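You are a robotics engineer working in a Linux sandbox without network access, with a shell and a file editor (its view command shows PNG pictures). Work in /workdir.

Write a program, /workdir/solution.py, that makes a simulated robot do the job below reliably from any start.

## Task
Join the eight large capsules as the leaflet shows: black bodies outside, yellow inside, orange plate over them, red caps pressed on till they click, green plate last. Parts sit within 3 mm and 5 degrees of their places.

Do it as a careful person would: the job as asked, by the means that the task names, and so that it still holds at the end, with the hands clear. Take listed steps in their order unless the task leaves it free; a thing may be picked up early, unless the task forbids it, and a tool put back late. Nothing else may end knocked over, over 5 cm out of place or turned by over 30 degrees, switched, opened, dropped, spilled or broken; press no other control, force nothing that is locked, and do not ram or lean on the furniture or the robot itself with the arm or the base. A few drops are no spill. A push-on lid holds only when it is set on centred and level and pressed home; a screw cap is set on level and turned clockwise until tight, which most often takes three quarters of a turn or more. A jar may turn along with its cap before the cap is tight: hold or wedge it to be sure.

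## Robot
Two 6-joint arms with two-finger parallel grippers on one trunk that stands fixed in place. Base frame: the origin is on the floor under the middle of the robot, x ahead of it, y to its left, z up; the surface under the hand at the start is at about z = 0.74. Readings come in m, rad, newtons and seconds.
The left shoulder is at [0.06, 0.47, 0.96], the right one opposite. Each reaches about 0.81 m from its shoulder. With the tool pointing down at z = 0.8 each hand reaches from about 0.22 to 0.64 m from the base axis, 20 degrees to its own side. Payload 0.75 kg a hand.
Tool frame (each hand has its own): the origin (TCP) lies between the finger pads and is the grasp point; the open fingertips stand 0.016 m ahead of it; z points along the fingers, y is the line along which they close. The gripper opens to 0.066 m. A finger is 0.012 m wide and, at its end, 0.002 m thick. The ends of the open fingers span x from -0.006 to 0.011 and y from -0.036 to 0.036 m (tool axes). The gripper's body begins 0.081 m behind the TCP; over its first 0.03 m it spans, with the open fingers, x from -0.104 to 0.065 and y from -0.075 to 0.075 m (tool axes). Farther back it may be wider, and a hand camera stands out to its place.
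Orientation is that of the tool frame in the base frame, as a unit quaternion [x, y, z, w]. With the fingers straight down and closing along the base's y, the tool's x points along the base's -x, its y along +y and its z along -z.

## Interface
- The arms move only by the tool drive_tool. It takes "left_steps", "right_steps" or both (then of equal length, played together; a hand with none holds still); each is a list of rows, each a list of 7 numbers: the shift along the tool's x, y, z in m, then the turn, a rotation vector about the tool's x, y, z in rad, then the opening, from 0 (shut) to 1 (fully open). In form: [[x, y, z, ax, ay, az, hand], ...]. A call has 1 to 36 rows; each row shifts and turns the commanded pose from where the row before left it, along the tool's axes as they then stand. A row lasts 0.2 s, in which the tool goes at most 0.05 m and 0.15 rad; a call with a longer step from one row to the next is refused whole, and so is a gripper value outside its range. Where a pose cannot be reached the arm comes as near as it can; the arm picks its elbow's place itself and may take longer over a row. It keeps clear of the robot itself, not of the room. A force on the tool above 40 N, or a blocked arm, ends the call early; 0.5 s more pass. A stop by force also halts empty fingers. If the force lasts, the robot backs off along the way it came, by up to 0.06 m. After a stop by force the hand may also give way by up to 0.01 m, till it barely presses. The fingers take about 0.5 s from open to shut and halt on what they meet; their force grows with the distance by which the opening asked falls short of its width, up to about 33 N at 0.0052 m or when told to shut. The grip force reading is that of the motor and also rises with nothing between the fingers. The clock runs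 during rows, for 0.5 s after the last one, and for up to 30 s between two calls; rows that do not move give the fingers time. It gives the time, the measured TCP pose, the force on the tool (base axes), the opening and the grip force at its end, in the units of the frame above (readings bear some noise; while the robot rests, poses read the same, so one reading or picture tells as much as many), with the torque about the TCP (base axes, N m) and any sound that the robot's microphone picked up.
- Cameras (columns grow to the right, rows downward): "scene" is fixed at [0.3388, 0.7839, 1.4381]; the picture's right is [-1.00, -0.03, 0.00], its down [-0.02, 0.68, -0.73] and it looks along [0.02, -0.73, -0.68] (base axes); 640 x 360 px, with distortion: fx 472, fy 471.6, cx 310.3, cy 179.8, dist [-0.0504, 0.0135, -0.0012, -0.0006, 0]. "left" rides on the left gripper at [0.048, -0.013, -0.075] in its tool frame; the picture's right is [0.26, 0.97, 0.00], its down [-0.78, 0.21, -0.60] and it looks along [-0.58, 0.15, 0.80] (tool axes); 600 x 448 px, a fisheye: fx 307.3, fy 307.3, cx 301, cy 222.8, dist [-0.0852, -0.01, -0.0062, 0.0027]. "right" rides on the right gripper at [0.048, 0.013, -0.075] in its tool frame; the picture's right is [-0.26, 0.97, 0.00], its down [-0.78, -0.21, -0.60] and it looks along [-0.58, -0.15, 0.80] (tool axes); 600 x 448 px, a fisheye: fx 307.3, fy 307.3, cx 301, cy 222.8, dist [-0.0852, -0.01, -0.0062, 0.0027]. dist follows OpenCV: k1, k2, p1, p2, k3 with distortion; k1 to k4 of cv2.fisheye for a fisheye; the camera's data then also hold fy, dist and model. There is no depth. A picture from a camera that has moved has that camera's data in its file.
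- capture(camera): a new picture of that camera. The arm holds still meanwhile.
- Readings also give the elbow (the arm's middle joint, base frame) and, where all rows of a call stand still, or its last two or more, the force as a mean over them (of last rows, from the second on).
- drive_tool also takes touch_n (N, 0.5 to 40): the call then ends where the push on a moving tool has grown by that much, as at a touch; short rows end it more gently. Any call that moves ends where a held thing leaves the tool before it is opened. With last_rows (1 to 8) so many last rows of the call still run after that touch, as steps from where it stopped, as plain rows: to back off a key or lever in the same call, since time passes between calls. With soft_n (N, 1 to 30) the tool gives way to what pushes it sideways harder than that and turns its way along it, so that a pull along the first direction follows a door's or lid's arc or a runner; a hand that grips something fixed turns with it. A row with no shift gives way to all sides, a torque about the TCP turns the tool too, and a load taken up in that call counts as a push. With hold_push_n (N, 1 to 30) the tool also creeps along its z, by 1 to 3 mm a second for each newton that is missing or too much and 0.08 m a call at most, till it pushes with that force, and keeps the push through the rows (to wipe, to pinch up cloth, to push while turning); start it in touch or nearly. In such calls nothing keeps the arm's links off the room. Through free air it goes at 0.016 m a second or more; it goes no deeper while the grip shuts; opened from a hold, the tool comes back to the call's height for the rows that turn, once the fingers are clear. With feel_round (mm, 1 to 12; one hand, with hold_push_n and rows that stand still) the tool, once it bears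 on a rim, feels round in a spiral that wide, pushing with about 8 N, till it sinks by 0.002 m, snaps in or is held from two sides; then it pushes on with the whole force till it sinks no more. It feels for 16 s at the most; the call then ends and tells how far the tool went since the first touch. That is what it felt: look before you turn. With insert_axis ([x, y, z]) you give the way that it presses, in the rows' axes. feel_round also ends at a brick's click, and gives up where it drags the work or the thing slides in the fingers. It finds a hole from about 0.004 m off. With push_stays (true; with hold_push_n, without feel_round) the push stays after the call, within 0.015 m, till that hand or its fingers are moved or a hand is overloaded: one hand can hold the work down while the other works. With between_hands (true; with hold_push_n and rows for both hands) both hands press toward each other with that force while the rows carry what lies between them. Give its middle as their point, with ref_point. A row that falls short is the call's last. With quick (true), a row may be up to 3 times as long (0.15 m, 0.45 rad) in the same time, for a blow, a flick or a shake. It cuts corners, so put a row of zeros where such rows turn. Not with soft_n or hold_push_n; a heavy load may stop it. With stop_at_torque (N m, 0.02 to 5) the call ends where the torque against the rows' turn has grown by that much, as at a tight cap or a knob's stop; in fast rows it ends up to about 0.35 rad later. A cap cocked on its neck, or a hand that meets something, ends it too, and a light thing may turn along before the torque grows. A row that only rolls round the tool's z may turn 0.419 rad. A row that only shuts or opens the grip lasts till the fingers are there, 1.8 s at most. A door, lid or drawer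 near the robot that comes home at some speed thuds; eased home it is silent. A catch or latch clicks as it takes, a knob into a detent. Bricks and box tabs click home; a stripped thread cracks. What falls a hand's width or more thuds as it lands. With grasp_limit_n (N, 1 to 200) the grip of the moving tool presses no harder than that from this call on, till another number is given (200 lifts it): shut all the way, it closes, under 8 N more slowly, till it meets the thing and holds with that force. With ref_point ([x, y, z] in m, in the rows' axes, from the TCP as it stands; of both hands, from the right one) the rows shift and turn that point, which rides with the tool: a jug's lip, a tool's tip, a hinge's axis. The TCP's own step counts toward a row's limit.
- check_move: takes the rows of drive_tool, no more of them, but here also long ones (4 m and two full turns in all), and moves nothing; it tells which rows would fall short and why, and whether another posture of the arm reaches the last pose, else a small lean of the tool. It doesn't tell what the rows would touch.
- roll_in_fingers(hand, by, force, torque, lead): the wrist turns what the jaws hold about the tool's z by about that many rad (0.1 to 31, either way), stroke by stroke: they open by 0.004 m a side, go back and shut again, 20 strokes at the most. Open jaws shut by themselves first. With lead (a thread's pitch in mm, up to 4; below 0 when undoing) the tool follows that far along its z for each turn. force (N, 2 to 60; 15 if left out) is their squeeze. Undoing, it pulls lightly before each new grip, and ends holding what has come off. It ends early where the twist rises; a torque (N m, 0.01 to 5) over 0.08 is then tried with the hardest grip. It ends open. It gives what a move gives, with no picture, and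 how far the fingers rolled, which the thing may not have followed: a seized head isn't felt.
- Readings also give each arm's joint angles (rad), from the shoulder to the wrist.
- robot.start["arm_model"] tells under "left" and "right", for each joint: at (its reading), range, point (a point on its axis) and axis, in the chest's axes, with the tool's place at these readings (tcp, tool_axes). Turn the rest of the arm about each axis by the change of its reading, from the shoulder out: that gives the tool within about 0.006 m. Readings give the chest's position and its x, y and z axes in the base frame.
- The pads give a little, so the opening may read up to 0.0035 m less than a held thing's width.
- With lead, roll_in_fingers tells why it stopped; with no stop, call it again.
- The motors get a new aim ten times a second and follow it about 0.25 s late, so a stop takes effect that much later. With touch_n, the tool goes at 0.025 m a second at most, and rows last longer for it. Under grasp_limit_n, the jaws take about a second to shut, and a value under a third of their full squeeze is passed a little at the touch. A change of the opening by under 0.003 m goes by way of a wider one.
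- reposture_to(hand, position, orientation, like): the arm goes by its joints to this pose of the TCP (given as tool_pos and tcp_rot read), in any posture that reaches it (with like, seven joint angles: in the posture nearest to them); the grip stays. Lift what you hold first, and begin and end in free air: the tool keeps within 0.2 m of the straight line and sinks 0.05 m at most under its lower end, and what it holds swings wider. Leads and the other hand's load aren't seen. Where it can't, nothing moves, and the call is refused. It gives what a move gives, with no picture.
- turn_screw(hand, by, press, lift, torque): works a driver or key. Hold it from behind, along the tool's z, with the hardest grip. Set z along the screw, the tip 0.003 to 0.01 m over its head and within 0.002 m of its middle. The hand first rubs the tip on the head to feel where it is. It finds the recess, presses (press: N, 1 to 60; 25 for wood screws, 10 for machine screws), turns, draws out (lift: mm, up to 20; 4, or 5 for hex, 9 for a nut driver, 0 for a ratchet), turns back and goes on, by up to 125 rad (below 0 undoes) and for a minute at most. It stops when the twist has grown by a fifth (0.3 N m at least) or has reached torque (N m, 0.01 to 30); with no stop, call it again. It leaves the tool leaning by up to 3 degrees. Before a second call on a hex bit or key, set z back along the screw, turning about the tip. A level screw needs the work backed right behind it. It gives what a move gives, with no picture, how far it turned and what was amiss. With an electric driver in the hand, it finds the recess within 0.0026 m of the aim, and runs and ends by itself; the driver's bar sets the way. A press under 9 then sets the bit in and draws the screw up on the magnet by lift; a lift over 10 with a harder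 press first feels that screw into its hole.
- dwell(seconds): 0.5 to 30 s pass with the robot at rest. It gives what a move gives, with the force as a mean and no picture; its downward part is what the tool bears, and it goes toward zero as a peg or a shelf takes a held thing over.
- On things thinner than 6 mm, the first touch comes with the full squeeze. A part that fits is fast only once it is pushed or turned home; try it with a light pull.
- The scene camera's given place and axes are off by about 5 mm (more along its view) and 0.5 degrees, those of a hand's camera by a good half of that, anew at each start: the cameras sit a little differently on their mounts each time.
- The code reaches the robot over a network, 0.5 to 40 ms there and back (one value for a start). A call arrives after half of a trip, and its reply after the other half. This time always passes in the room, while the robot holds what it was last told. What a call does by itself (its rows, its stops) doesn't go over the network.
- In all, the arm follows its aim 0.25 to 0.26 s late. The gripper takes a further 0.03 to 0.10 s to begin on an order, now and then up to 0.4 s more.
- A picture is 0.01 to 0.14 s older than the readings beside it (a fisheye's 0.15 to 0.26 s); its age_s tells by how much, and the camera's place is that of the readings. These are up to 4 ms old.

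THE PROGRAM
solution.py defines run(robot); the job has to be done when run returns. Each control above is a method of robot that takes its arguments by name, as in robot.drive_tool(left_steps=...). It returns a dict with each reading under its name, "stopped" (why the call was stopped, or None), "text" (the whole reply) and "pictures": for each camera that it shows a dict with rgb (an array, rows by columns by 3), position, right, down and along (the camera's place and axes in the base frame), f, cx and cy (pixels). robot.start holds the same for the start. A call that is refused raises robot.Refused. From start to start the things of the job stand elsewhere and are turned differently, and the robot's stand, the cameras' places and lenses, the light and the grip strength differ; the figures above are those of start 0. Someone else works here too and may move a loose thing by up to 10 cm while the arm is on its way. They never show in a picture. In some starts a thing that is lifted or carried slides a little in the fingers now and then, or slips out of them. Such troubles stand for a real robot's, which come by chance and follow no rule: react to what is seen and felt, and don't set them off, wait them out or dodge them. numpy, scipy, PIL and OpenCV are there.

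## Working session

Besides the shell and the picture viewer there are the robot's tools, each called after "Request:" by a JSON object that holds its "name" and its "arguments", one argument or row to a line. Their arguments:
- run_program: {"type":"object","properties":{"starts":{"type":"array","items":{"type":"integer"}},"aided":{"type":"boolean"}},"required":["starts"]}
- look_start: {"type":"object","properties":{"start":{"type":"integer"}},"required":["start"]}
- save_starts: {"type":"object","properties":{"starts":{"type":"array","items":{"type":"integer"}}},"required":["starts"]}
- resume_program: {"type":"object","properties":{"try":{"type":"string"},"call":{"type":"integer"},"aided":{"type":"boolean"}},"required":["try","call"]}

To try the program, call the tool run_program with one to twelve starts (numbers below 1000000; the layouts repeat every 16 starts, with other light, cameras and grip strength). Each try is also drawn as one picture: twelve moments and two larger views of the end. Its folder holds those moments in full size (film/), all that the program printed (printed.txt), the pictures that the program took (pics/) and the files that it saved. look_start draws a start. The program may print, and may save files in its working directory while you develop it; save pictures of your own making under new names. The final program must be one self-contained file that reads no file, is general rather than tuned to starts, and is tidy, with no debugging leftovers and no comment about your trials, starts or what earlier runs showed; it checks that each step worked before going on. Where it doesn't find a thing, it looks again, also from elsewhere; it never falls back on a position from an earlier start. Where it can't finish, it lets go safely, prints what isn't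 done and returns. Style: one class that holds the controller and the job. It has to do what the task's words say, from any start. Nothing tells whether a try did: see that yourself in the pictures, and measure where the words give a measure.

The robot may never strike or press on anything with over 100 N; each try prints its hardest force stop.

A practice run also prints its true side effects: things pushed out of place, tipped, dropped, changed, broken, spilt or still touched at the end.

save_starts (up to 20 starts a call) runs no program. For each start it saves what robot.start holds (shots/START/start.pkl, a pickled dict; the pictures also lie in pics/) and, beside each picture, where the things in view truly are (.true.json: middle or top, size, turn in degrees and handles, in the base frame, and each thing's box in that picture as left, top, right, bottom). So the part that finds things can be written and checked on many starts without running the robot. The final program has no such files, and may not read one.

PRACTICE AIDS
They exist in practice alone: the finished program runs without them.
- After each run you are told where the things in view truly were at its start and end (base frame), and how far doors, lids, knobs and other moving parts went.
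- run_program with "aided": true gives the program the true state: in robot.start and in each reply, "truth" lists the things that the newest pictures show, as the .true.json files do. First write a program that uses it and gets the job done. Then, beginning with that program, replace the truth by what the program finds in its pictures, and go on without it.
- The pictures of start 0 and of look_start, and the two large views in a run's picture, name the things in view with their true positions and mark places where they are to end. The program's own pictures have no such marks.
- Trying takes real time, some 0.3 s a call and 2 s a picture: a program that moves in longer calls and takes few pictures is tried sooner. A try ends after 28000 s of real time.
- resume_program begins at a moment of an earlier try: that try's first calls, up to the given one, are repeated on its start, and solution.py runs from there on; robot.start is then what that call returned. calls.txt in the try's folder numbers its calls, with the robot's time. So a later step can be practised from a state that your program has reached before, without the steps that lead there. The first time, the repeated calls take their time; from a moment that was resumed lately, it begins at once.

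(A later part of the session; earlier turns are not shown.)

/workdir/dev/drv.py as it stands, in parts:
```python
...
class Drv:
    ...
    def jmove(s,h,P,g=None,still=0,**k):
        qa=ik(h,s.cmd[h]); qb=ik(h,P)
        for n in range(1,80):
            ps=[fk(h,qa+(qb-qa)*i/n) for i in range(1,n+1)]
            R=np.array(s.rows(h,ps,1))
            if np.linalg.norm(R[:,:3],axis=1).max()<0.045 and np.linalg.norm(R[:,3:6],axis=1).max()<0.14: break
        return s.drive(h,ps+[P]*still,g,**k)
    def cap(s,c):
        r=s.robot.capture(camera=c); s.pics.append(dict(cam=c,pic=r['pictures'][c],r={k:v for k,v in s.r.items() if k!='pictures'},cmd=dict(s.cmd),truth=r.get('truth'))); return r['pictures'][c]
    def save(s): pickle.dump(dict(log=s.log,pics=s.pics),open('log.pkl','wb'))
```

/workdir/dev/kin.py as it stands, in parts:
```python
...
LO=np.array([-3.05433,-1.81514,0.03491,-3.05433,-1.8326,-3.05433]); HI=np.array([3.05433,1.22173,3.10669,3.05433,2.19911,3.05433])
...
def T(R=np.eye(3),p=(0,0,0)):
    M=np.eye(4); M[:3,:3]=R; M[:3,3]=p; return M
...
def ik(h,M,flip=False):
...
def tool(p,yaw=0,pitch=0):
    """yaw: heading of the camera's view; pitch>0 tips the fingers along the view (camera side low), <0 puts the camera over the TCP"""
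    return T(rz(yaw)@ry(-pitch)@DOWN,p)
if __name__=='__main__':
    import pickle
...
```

```bash
cd /workdir; head -56 runs/003_start0/printed.txt | cut -d' ' -f1,3- | sed 's/gap.*//; s/  */ /g'
```

```text
1.3 [0.4296 0.2751 1.0083] e [-0.7 0.7 0.2] dq [-0.3 -1.5 1.4 -0.9 2.7 -0.2] F [-1.8, 1.4, 0.2] 
3.2 [ 0.3 -0.35 0.98] e [ 0. 5.6 -0.7] dq [13.2 9.7 -6.7 7.5 -2.2 9.1] F [5.0, 2.9, 0.9] 
5.0 [0.4 0.06 0.88] e [-2.6 1.1 -3.2] dq [ 5.9 2.2 6.1 -10.6 2.6 13.8] F [-5.9, 6.0, 0.5] 
5.7 [0.4 0.06 0.88] e [-1.6 0.5 -3.6] dq [ 6.5 4.9 3.3 -14.8 0.3 14.4] F [-5.8, 6.1, 0.5] 
6.4 [0.4 0.06 0.88] e [-1.5 0.4 -3.5] dq [ 6.4 5.2 2.3 -14.8 0.9 14.4] F [-5.7, 6.9, 0.5] 
7.1 [0.4 0.06 0.88] e [-1.4 0.3 -3.5] dq [ 6.4 5.7 1.5 -14.8 1.3 14.3] F [-5.6, 6.2, 0.5] 
7.8 [0.4 0.06 0.88] e [-1.3 0.3 -3.4] dq [ 6.2 5.8 1. -14.7 1.7 14.1] F [-5.2, 5.2, 1.3] 
axis
8.7 [0.402 0.06 0.88 ] e [-2.1 -0.2 -2.9] dq [ 8.4 3.6 3.4 -16.1 -0.3 14.3] F [-6.8, 7.4, -0.5] 
9.6 [0.404 0.06 0.88 ] e [-1.7 0.7 -2.4] dq [ 6.2 2.5 3.3 -14.4 2.5 11.3] F [-5.8, 6.4, -0.3] 
10.5 [0.406 0.06 0.88 ] e [-1.6 0.8 -1. ] dq [ 6.7 -1.5 5.8 -16.7 0.4 12.7] F [-7.0, 7.7, 0.6] 
11.4 [0.408 0.06 0.88 ] e [-0.9 1.2 -1.1] dq [ 5.1 -1. 5.2 -16.4 0.4 10.8] F [-7.6, 6.9, 0.3] 
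12.3 [0.406 0.06 0.88 ] e [ 1.6 0.6 -0.7] dq [ 2. 5.5 -7.7 -15.5 6.7 7.3] F [-1.0, 0.4, 0.7] 
13.2 [0.404 0.06 0.88 ] e [ 3. 1. -2.3] dq [ -0.8 9.5 -9. -14.8 4.1 2.4] F [4.5, -3.9, 0.0] 
14.2 [0.402 0.06 0.88 ] e [ 4.6 1.4 -2.8] dq [ -3.8 12.5 -12.5 -14.1 4.5 -0.9] F [4.3, -4.7, 1.0] 
15.1 [0.4 0.06 0.88] e [ 3.9 2.8 -6.5] dq [ -4.5 17.5 -9.4 -14. 5.4 1.2] F [6.2, -7.0, -0.6] 
16.0 [0.398 0.06 0.88 ] e [ 3.7 2.8 -8. ] dq [ -4.2 21.7 -11.9 -13.9 8.3 1.4] F [5.6, -7.7, -1.1] 
16.9 [0.396 0.06 0.88 ] e [ 3.9 2.2 -8.1] dq [ -3.8 23.8 -15.2 -13.9 9.5 1.9] F [6.8, -8.4, -1.7] 
17.8 [0.394 0.06 0.88 ] e [ 3. 2.8 -8.6] dq [ -3.6 22.1 -10.4 -12.9 8.3 1.7] F [6.8, -8.3, -1.7] 
18.7 [0.392 0.06 0.88 ] e [ 2.8 2.5 -9.7] dq [ -3.4 24.9 -11.7 -11.6 8.5 -0.5] F [7.6, -8.5, -1.1] 
19.6 [0.394 0.06 0.88 ] e [ 0.7 2.6 -9.6] dq [ -0.1 20.2 -3.8 -12.4 5.5 3.2] F [2.5, -4.3, -2.9] 
20.5 [0.396 0.06 0.88 ] e [-1.4 3.5 -9.2] dq [ 3.1 15.2 3. -16.1 7.3 8.1] F [-0.9, 1.3, -2.7] 
21.4 [0.398 0.06 0.88 ] e [-2.7 2.7 -7.6] dq [ 5.8 10.8 5.3 -15.7 6.7 10.6] F [-3.2, 1.8, -3.4] 
22.3 [0.4 0.06 0.88] e [-1.7 2.1 -4.7] dq [ 5.5 6.9 2.7 -17.2 7. 12.6] F [-3.8, 3.5, -1.6] 
axis
23.2 [0.4 0.062 0.88 ] e [-0.6 0.3 -4.6] dq [ 6.5 12.6 -7.5 -18.5 9.7 14.1] F [-0.5, -0.3, -0.3] 
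24.1 [0.4 0.064 0.88 ] e [ 0.6 -1.1 -4.7] dq [ 5.4 16.6 -13.7 -15.3 8.2 11.6] F [4.2, -6.2, -1.0] 
25.1 [0.4 0.066 0.88 ] e [-0.7 -1.5 -7.9] dq [ 8.6 22.2 -12.6 -17.8 6.9 13.5] F [5.2, -7.1, -1.0] 
26.0 [0.4 0.068 0.88 ] e [-0.1 0.1 -8.6] dq [ 5.6 23. -12.1 -17.2 10. 11. ] F [6.0, -9.0, -0.7] 
26.9 [0.4 0.066 0.88 ] e [-0.4 2.3 -8.5] dq [ 3.2 16.7 -1.5 -16.7 5.6 8.5] F [3.5, -3.0, -2.9] 
27.8 [0.4 0.064 0.88 ] e [-0.3 4.3 -8. ] dq [ 0. 12.3 4.3 -14.8 6. 4.4] F [-2.4, 3.3, -2.6] 
28.7 [0.4 0.062 0.88 ] e [ 0.3 5.4 -6.4] dq [ -1.5 6.5 9.2 -16.8 3.4 5.6] F [-1.9, 4.0, -1.1] 
29.6 [0.4 0.06 0.88] e [ 0.7 6.6 -5.7] dq [ -3.7 3.3 12.3 -16.3 3.5 3.1] F [-3.1, 4.8, -1.6] 
30.5 [0.4 0.058 0.88 ] e [ 1.8 5.3 -0.8] dq [ -4.4 -3.4 7.8 -14. 4.6 0.4] F [-5.6, 6.8, -0.4] 
31.4 [0.4 0.056 0.88 ] e [ 1.7 4.4 -0.6] dq [ -2.7 -2.6 6. -15.4 3.9 2.7] F [-5.4, 8.1, -0.2] 
32.3 [0.4 0.054 0.88 ] e [2.9 4.1 0.2] dq [ -4.2 -0.3 -0.9 -15. 8.5 0.8] F [-7.2, 9.0, 0.3] 
33.2 [0.4 0.052 0.88 ] e [1.7 3.6 0. ] dq [ -2.8 -0.8 0.5 -12.1 8.4 1. ] F [-5.6, 8.6, -1.0] 
34.1 [0.4 0.054 0.88 ] e [2.1 1.1 0. ] dq [ 0.1 5.6 -10.5 -13.8 11.4 4.5] F [2.0, -1.4, 1.3] 
35.0 [0.4 0.056 0.88 ] e [ 1.4 -0.3 -1.9] dq [ 2.6 11.2 -13.9 -13.3 11. 6.9] F [5.0, -5.7, 0.3] 
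36.0 [0.4 0.058 0.88 ] e [ 0.2 -0.9 -4.5] dq [ 5.6 15.2 -12. -15.1 8.1 11.7] F [5.9, -6.9, -0.2] 
36.9 [0.4 0.06 0.88] e [-0.1 0.2 -8.2] dq [ 5. 20.7 -9.5 -15.7 7.2 9.6] F [6.8, -9.4, -1.0] 
axis
37.8 [0.4 0.06 0.882] e [ -0.2 0.4 -10.2] dq [ 4.9 22.5 -5.5 -15.8 1.4 9.6] F [4.9, -7.8, -1.6] 
38.7 [0.4 0.06 0.884] e [ -0.6 0.8 -11.3] dq [ 4.3 24. -4.7 -13.6 2.5 9.9] F [4.4, -6.3, -2.4] 
39.6 [0.4 0.06 0.886] e [ -1.3 2.2 -11.8] dq [ 4.2 22.7 -1.3 -15.2 5.8 8.6] F [3.1, -4.4, -2.2] 
40.5 [0.4 0.06 0.888] e [ -1.7 3.2 -13. ] dq [ 3.9 22.3 3.4 -16.1 4.3 8.7] F [1.5, -3.0, -3.5] 
41.4 [0.4 0.06 0.886] e [ -1.5 3.1 -10.8] dq [ 4.1 19.3 1.1 -17.2 7.8 9.3] F [2.1, -2.0, -3.3] 
42.3 [0.4 0.06 0.884] e [-0.6 2. -8.5] dq [ 3.8 16.8 -1.9 -16.4 6.1 8.6] F [1.9, -1.7, -1.7] 
43.2 [0.4 0.06 0.882] e [ 0.2 1.1 -6. ] dq [ 3. 14.4 -5.8 -14.2 6.8 6.1] F [2.3, -2.7, -1.2] 
44.1 [0.4 0.06 0.88] e [ 0.8 0.6 -3.9] dq [ 2.4 12.7 -10. -13.1 10. 4.9] F [3.4, -3.6, -0.4] 
45.0 [0.4 0.06 0.878] e [ 1.3 0.1 -1.9] dq [ 3. 10.4 -12.6 -15.4 11.4 6.5] F [1.7, -3.1, 0.2] 
45.9 [0.4 0.06 0.876] e [ 1.9 -0.9 0.4] dq [ 3. 7. -13.9 -14.6 8.9 6.2] F [2.1, -3.1, 1.4] 
46.8 [0.4 0.06 0.874] e [ 1.8 -1.2 1.8] dq [ 3.2 4.1 -13.5 -13.8 8.7 6. ] F [2.0, -2.6, 1.6] 
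47.8 [0.4 0.06 0.872] e [ 2.3 -1.4 3. ] dq [ 3. 3.1 -15.6 -14.8 10.2 6.3] F [0.1, -1.5, 2.1] 
48.6 [0.4 0.06 0.874] e [ 1.9 -1. 0.5] dq [ 3.2 4.4 -9.1 -15. 2.3 6.7] F [2.3, -1.2, 0.9] 
49.6 [0.4 0.06 0.876] e [ 1.2 0. -1.7] dq [ 3.3 7.5 -7.6 -15.8 4.9 7.2] F [2.3, -3.3, 0.3] 
```

```bash
cd /workdir; cat > solution.py <<'EOF'
import sys; sys.path.insert(0,'/workdir/dev')
from drv import *
np.set_printoptions(suppress=True,linewidth=200)
def run(robot):
    d=Drv(robot)
    park={'left':tool([0.25,0.5,1.0]),'right':tool([0.25,-0.5,1.0])}
    d.jmove('right',park['right'],quiet=True); d.jmove('left',park['left'],quiet=True); d.cap('scene')
    for h,s in (('left',1),('right',-1)):
        def go(p,yaw,pitch,g=1.0):
            P=tool([p[0],0.01+s*p[1],p[2]],s*yaw,pitch); q=ik(h,P)
            if q is None or (q<LO).any() or (q>HI).any(): print('skip',p,yaw,pitch,q); return
            d.jmove(h,P,g,still=2,quiet=True); d.cap(h)
        go((0.35,0.25,0.95),0,0)
        go((0.42,0.22,0.88),0,0)
        go((0.45,0.2,0.86),-1.2,0)
        go((0.36,0.05,0.86),0,0)
        go((0.40,0.05,0.86),0,0)
        go((0.40,0.08,0.86),-1.2,0)
        go((0.47,0.05,0.86),-0.8,0.25)
        go((0.47,0.1,0.88),0.8,0)
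        go((0.45,0.1,0.90),1.6,-0.3)
        go((0.47,0.03,0.90),2.0,-0.55)
        go((0.47,0.03,0.86),2.0,-0.55)
        go((0.47,0.03,0.83),2.0,-0.55)
        go((0.47,0.03,0.83),2.0,-0.55,0.22)
        go((0.48,-0.04,0.83),2.0,-0.55,0.22)
        go((0.35,0.03,0.83),1.6,-0.55)
        go((0.35,0.03,0.90),1.6,-0.55)
        go((0.40,0.2,0.90),1.6,-0.55)
        go((0.55,0.2,0.88),2.0,-0.55)
        go((0.30,0.25,0.88),1.6,-0.55)
        go((0.35,0.25,1.0),1.6,-0.55)
        d.jmove(h,park[h],quiet=True)
    d.save()
EOF
```

```text
(no output)
```

Request:
{"name": "run_program", "arguments": {
  "starts": [0]
}}

```text
start 0: the program ran to its end; ended at 88 s after 85 calls; force stops 0; side effects: none; picture: runs/004_start0/film.png
truly, at the start (base frame, m): large charcoal capsule body middle [0.464, 0.371, 0.757], turned 73.0 degrees; large turmeric capsule body middle [0.247, 0.027, 0.757], turned -11.0 degrees; large turmeric capsule body middle [0.278, 0.096, 0.769], turned -41.0 degrees; large charcoal capsule body middle [0.501, 0.209, 0.769], turned -117.0 degrees; large charcoal capsule body middle [0.338, 0.333, 0.757], turned 119.0 degrees; large turmeric capsule body middle [0.258, 0.229, 0.757], turned 29.0 degrees; large turmeric capsule body middle [0.518, 0.335, 0.757], turned 127.0 degrees; large charcoal capsule body middle [0.548, 0.153, 0.769], turned -35.0 degrees; large middle plate middle [0.345, 0.01, 0.767], turned -90.0 degrees; large capping plate middle [0.56, -0.203, 0.77], turned -90.0 degrees; large red cap middle [0.626, -0.261, 0.75], turned 163.0 degrees; large red cap middle [0.421, -0.246, 0.762], turned 117.0 degrees; large red cap middle [0.404, -0.192, 0.762], turned 146.0 degrees; large red cap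 middle [0.58, 0.057, 0.762], turned 12.0 degrees; large red cap middle [0.568, 0.016, 0.762], turned -108.0 degrees; large red cap middle [0.571, 0.092, 0.762], turned -118.0 degrees
truly, at the end (base frame, m): large charcoal capsule body middle [0.464, 0.371, 0.757], turned 73.0 degrees; large turmeric capsule body middle [0.247, 0.027, 0.757], turned -11.0 degrees; large turmeric capsule body middle [0.278, 0.096, 0.769], turned -41.0 degrees; large charcoal capsule body middle [0.501, 0.209, 0.769], turned -117.0 degrees; large charcoal capsule body middle [0.338, 0.333, 0.757], turned 119.0 degrees; large turmeric capsule body middle [0.258, 0.229, 0.757], turned 29.0 degrees; large turmeric capsule body middle [0.518, 0.335, 0.757], turned 127.0 degrees; large charcoal capsule body middle [0.548, 0.153, 0.769], turned -35.0 degrees; large middle plate middle [0.345, 0.01, 0.767], turned -90.0 degrees; large capping plate middle [0.56, -0.203, 0.77], turned -90.0 degrees; large red cap middle [0.626, -0.261, 0.75], turned 163.0 degrees; large red cap middle [0.421, -0.246, 0.762], turned 117.0 degrees; large red cap middle [0.404, -0.192, 0.762], turned 146.0 degrees; large red cap middle [0.506, -0.346, 0.75], turned 20.0 degrees; large red cap middle [0.58, 0.057, 0.762], turned 12.0 degrees; large red cap middle [0.568, 0.016, 0.762], turned -108.0 degrees
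```

```bash
cd /workdir; cat runs/004_start0/printed.txt; cat > dev/mont.py <<'EOF'
import cv2, numpy as np, pickle, sys
def mont(ims,cols,out,scale=1.0,labels=None):
    h=max(i.shape[0] for i in ims); w=max(i.shape[1] for i in ims)
    rows=(len(ims)+cols-1)//cols; M=np.zeros((rows*h,cols*w,3),np.uint8)
    for k,i in enumerate(ims):
        i=np.ascontiguousarray(i).copy()
        cv2.putText(i,str(labels[k] if labels is not None else k),(5,20),0,0.6,(0,255,255),2)
        M[k//cols*h:k//cols*h+i.shape[0],k%cols*w:k%cols*w+i.shape[1]]=i
    if scale!=1: M=cv2.resize(M,None,fx=scale,fy=scale,interpolation=cv2.INTER_AREA if scale<1 else cv2.INTER_CUBIC)
    cv2.imwrite(out,M)
if __name__=='__main__':
    L=pickle.load(open(sys.argv[1]+'/log.pkl','rb'))['pics']
    idx=eval(sys.argv[2]); cols=int(sys.argv[3]) if len(sys.argv)>3 else 3
    mont([L[i]['pic']['rgb'][...,::-1] for i in idx],cols,'/workdir/v/a.png',float(sys.argv[4]) if len(sys.argv)>4 else 1,list(idx))
EOF
python3 dev/mont.py runs/004_start0 "[0,2,5,7,10,11,12,13,14,16,17,37]" 4 0.8
```

```text
(no output)
```

View /workdir/v/a.png

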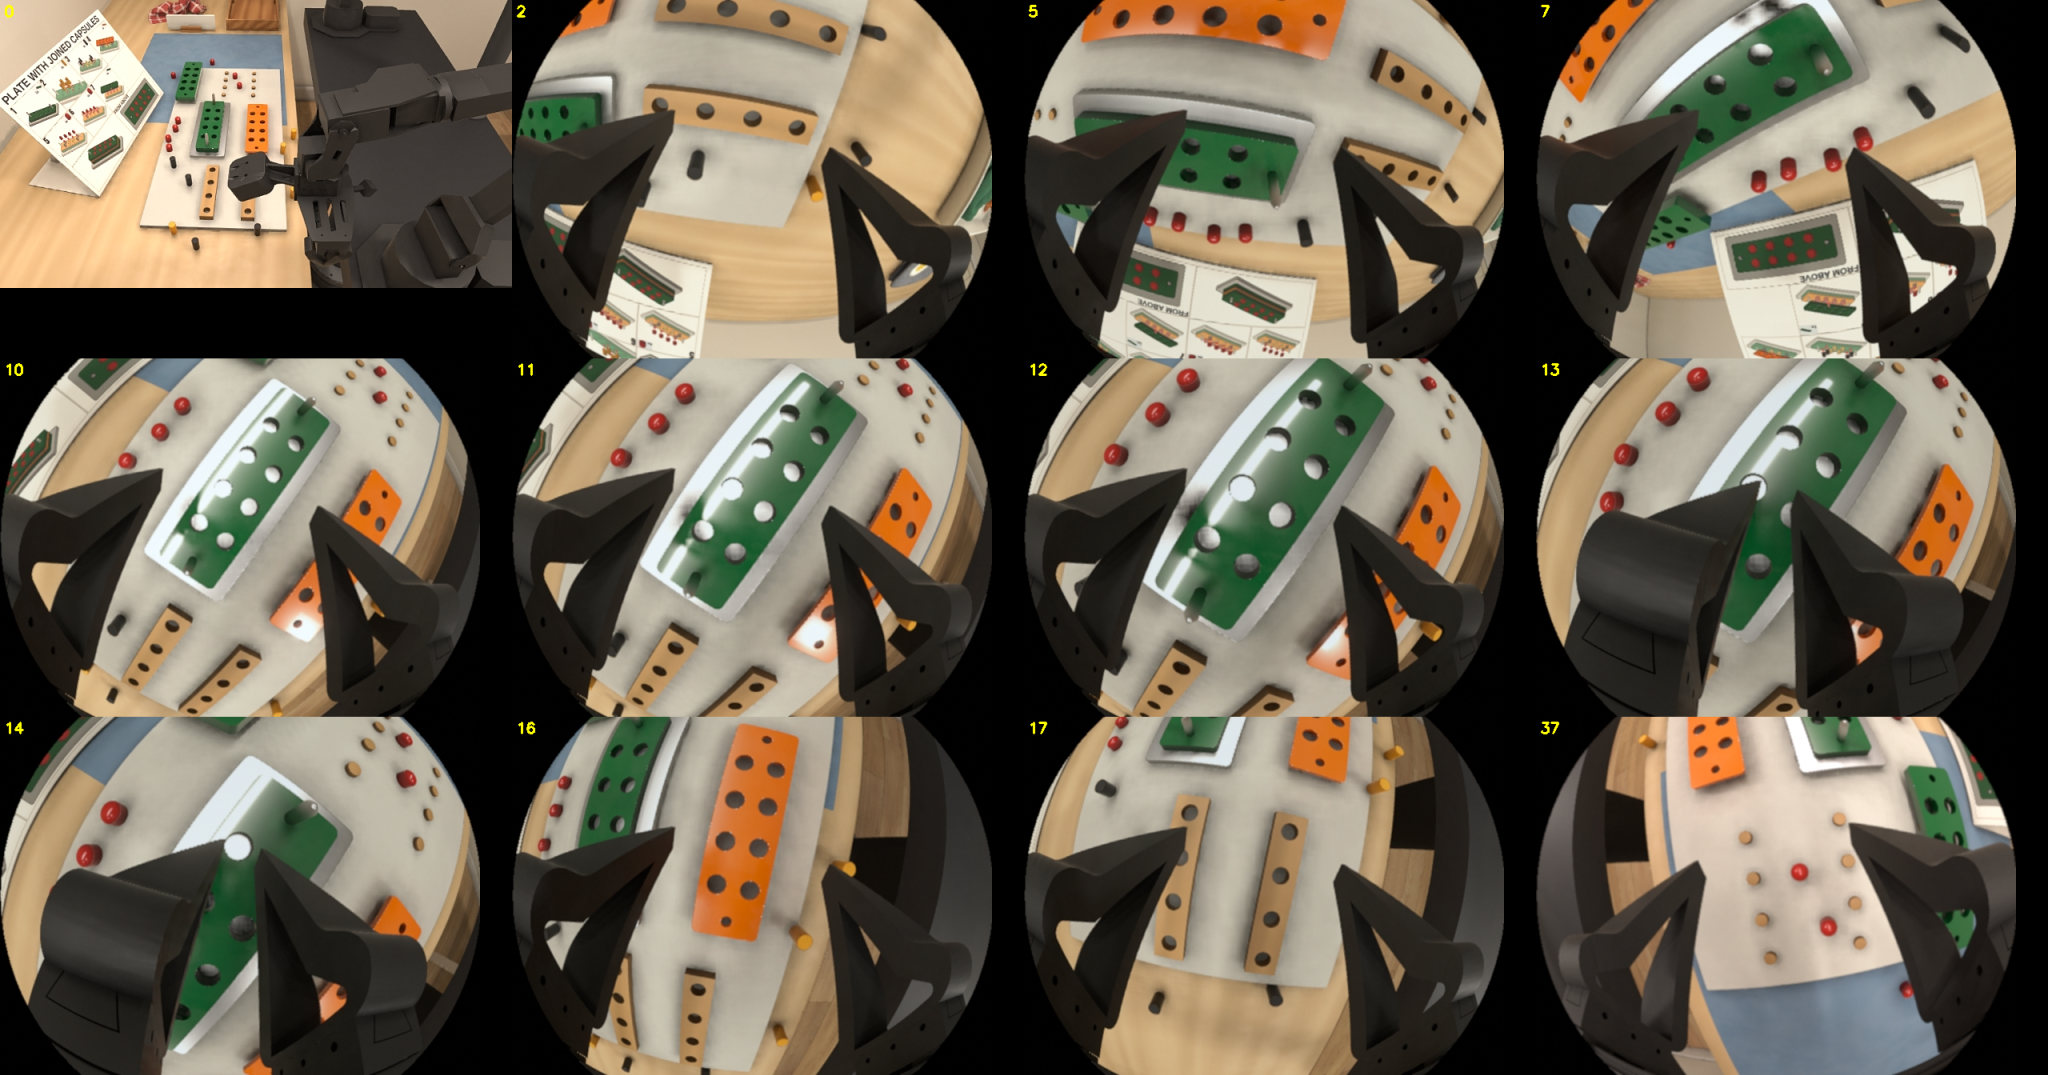

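```bash
cd /workdir; cat > dev/cam.py <<'EOF'
import numpy as np, cv2
from kin import *
def campose(p):
    R=np.array([p['right'],p['down'],p['along']]).T
    u,_,vt=np.linalg.svd(R); return T(u@vt,p['position'])
def proj(p,C,P):
    X=(np.asarray(P)-C[:3,3])@C[:3,:3]; k=p['dist']
    if p['model']=='fisheye':
        r=np.hypot(X[...,0],X[...,1])+1e-12; t=np.minimum(np.arctan2(r,X[...,2]),1.45); t2=t*t
        s=t*(1+t2*(k[0]+t2*(k[1]+t2*(k[2]+t2*k[3]))))/r
        return np.stack([p['cx']+p['f']*s*X[...,0],p['cy']+p['fy']*s*X[...,1]],-1)
    x=X[...,0]/X[...,2]; y=X[...,1]/X[...,2]; r2=x*x+y*y; s=1+r2*(k[0]+r2*(k[1]+r2*k[4]))
    return np.stack([p['cx']+p['f']*(x*s+2*k[2]*x*y+k[3]*(r2+2*x*x)),p['cy']+p['fy']*(y*s+k[2]*(r2+2*y*y)+2*k[3]*x*y)],-1)
def rays(p,C,uv):
    uv=np.asarray(uv,float).reshape(-1,1,2); K=np.array([[p['f'],0,p['cx']],[0,p['fy'],p['cy']],[0,0,1]])
    n=(cv2.fisheye.undistortPoints(uv,K,np.array(p['dist'])) if p['model']=='fisheye' else cv2.undistortPoints(uv,K,np.array(p['dist']))).reshape(-1,2)
    d=np.c_[n,np.ones(len(n))]; d/=np.linalg.norm(d,axis=1)[:,None]
    return d@C[:3,:3].T
def onplane(p,C,uv,z):
    d=rays(p,C,uv); return C[:3,3]+d*((z-C[2,3])/d[:,2])[:,None]
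def topdown(p,C,z,x0,x1,y0,y1,res=0.0005):
    xs=np.arange(x1,x0,-res); ys=np.arange(y1,y0,-res)
    P=np.stack(np.broadcast_arrays(xs[:,None],ys[None,:],z),-1)
    uv=proj(p,C,P).astype(np.float32)
    return cv2.remap(p['rgb'],uv[...,0],uv[...,1],cv2.INTER_CUBIC)
EOF
cd dev; python3 -c "
from cam import *; import pickle
from mont import mont
L=pickle.load(open('../runs/004_start0/log.pkl','rb'))['pics']
s=pickle.load(open('../shots/10/start.pkl','rb'))['pictures']['scene']
s7=pickle.load(open('../shots/14/start.pkl','rb'))['pictures']['scene']
ims=[]
for p,o in ((L[0]['pic'],(0.47,0.01)),(s7,(0.57,0.01)),(L[20]['pic'],(0.47,0.01)),(L[40]['pic'],(0.47,0.01))):
    im=topdown(p,campose(p),0.752,o[0]-0.27,o[0]+0.2,o[1]-0.38,o[1]+0.38,0.0008)[...,::-1].copy()
    for x in np.arange(-0.25,0.2,0.05): r=int((0.2-x)/0.0008); im[r,::4]=(255,0,0); cv2.putText(im,'%.2f'%x,(0,r),0,0.4,(255,0,0))
    for y in np.arange(-0.35,0.38,0.05): c=int((0.38-y)/0.0008); im[::4,c]=(255,0,0); cv2.putText(im,'%.2f'%y,(c,im.shape[0]-3),0,0.4,(255,0,0))
    ims.append(im)
mont(ims,2,'../v/a.png')
"
```

```text
(no output)
```

View /workdir/v/a.png

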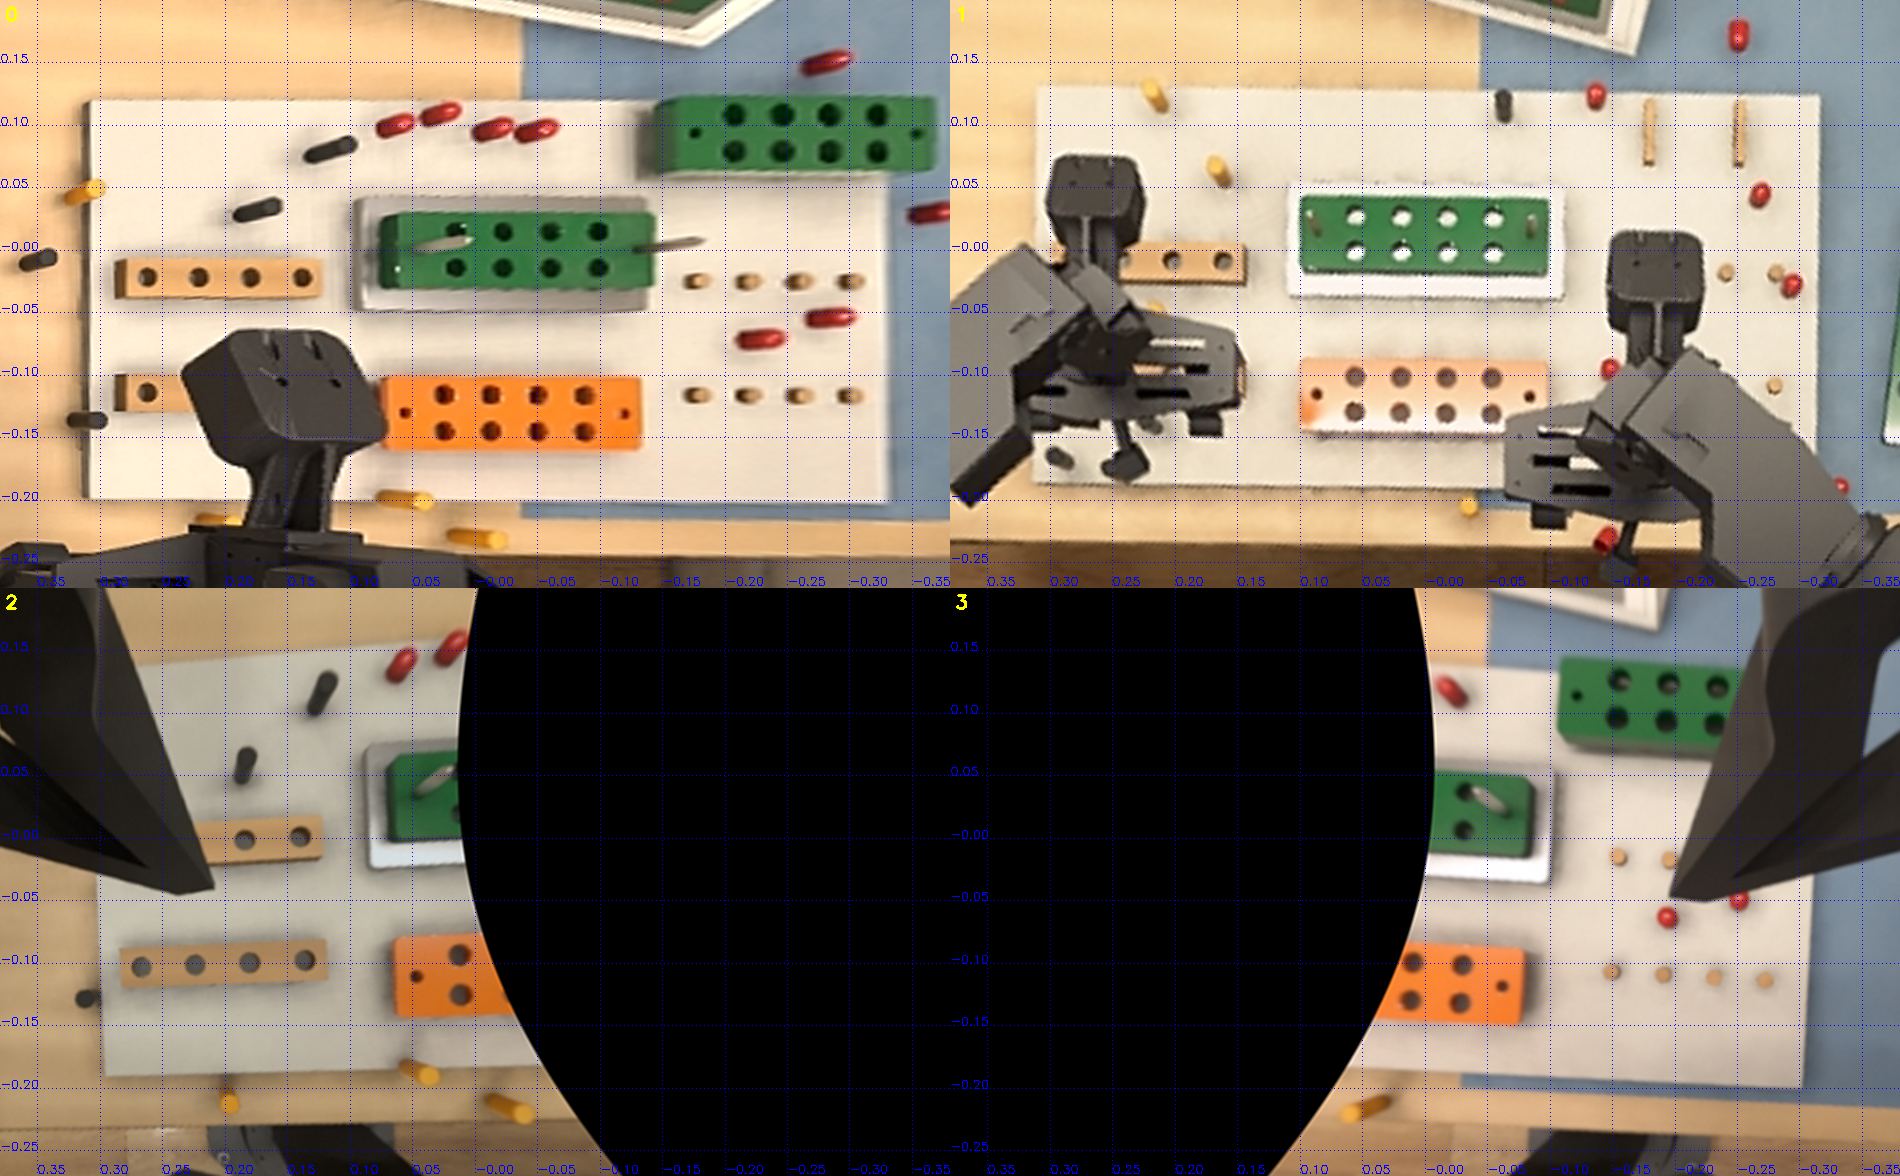

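```bash
cd /workdir/dev; python3 -c "
from cam import *; import pickle
from mont import mont
L=pickle.load(open('../runs/004_start0/log.pkl','rb'))['pics']
z=lambda i,x,y,w=200,h=150,f=3.3: cv2.resize(L[i]['pic']['rgb'][y:y+h,x:x+w,::-1],None,fx=f,fy=f,interpolation=cv2.INTER_CUBIC)
mont([z(5,200,110),z(14,230,30),z(2,150,80),z(13,200,100),z(34,200,60),z(37,230,110)],3,'../v/a.png')
"
```

```text
(no output)
```

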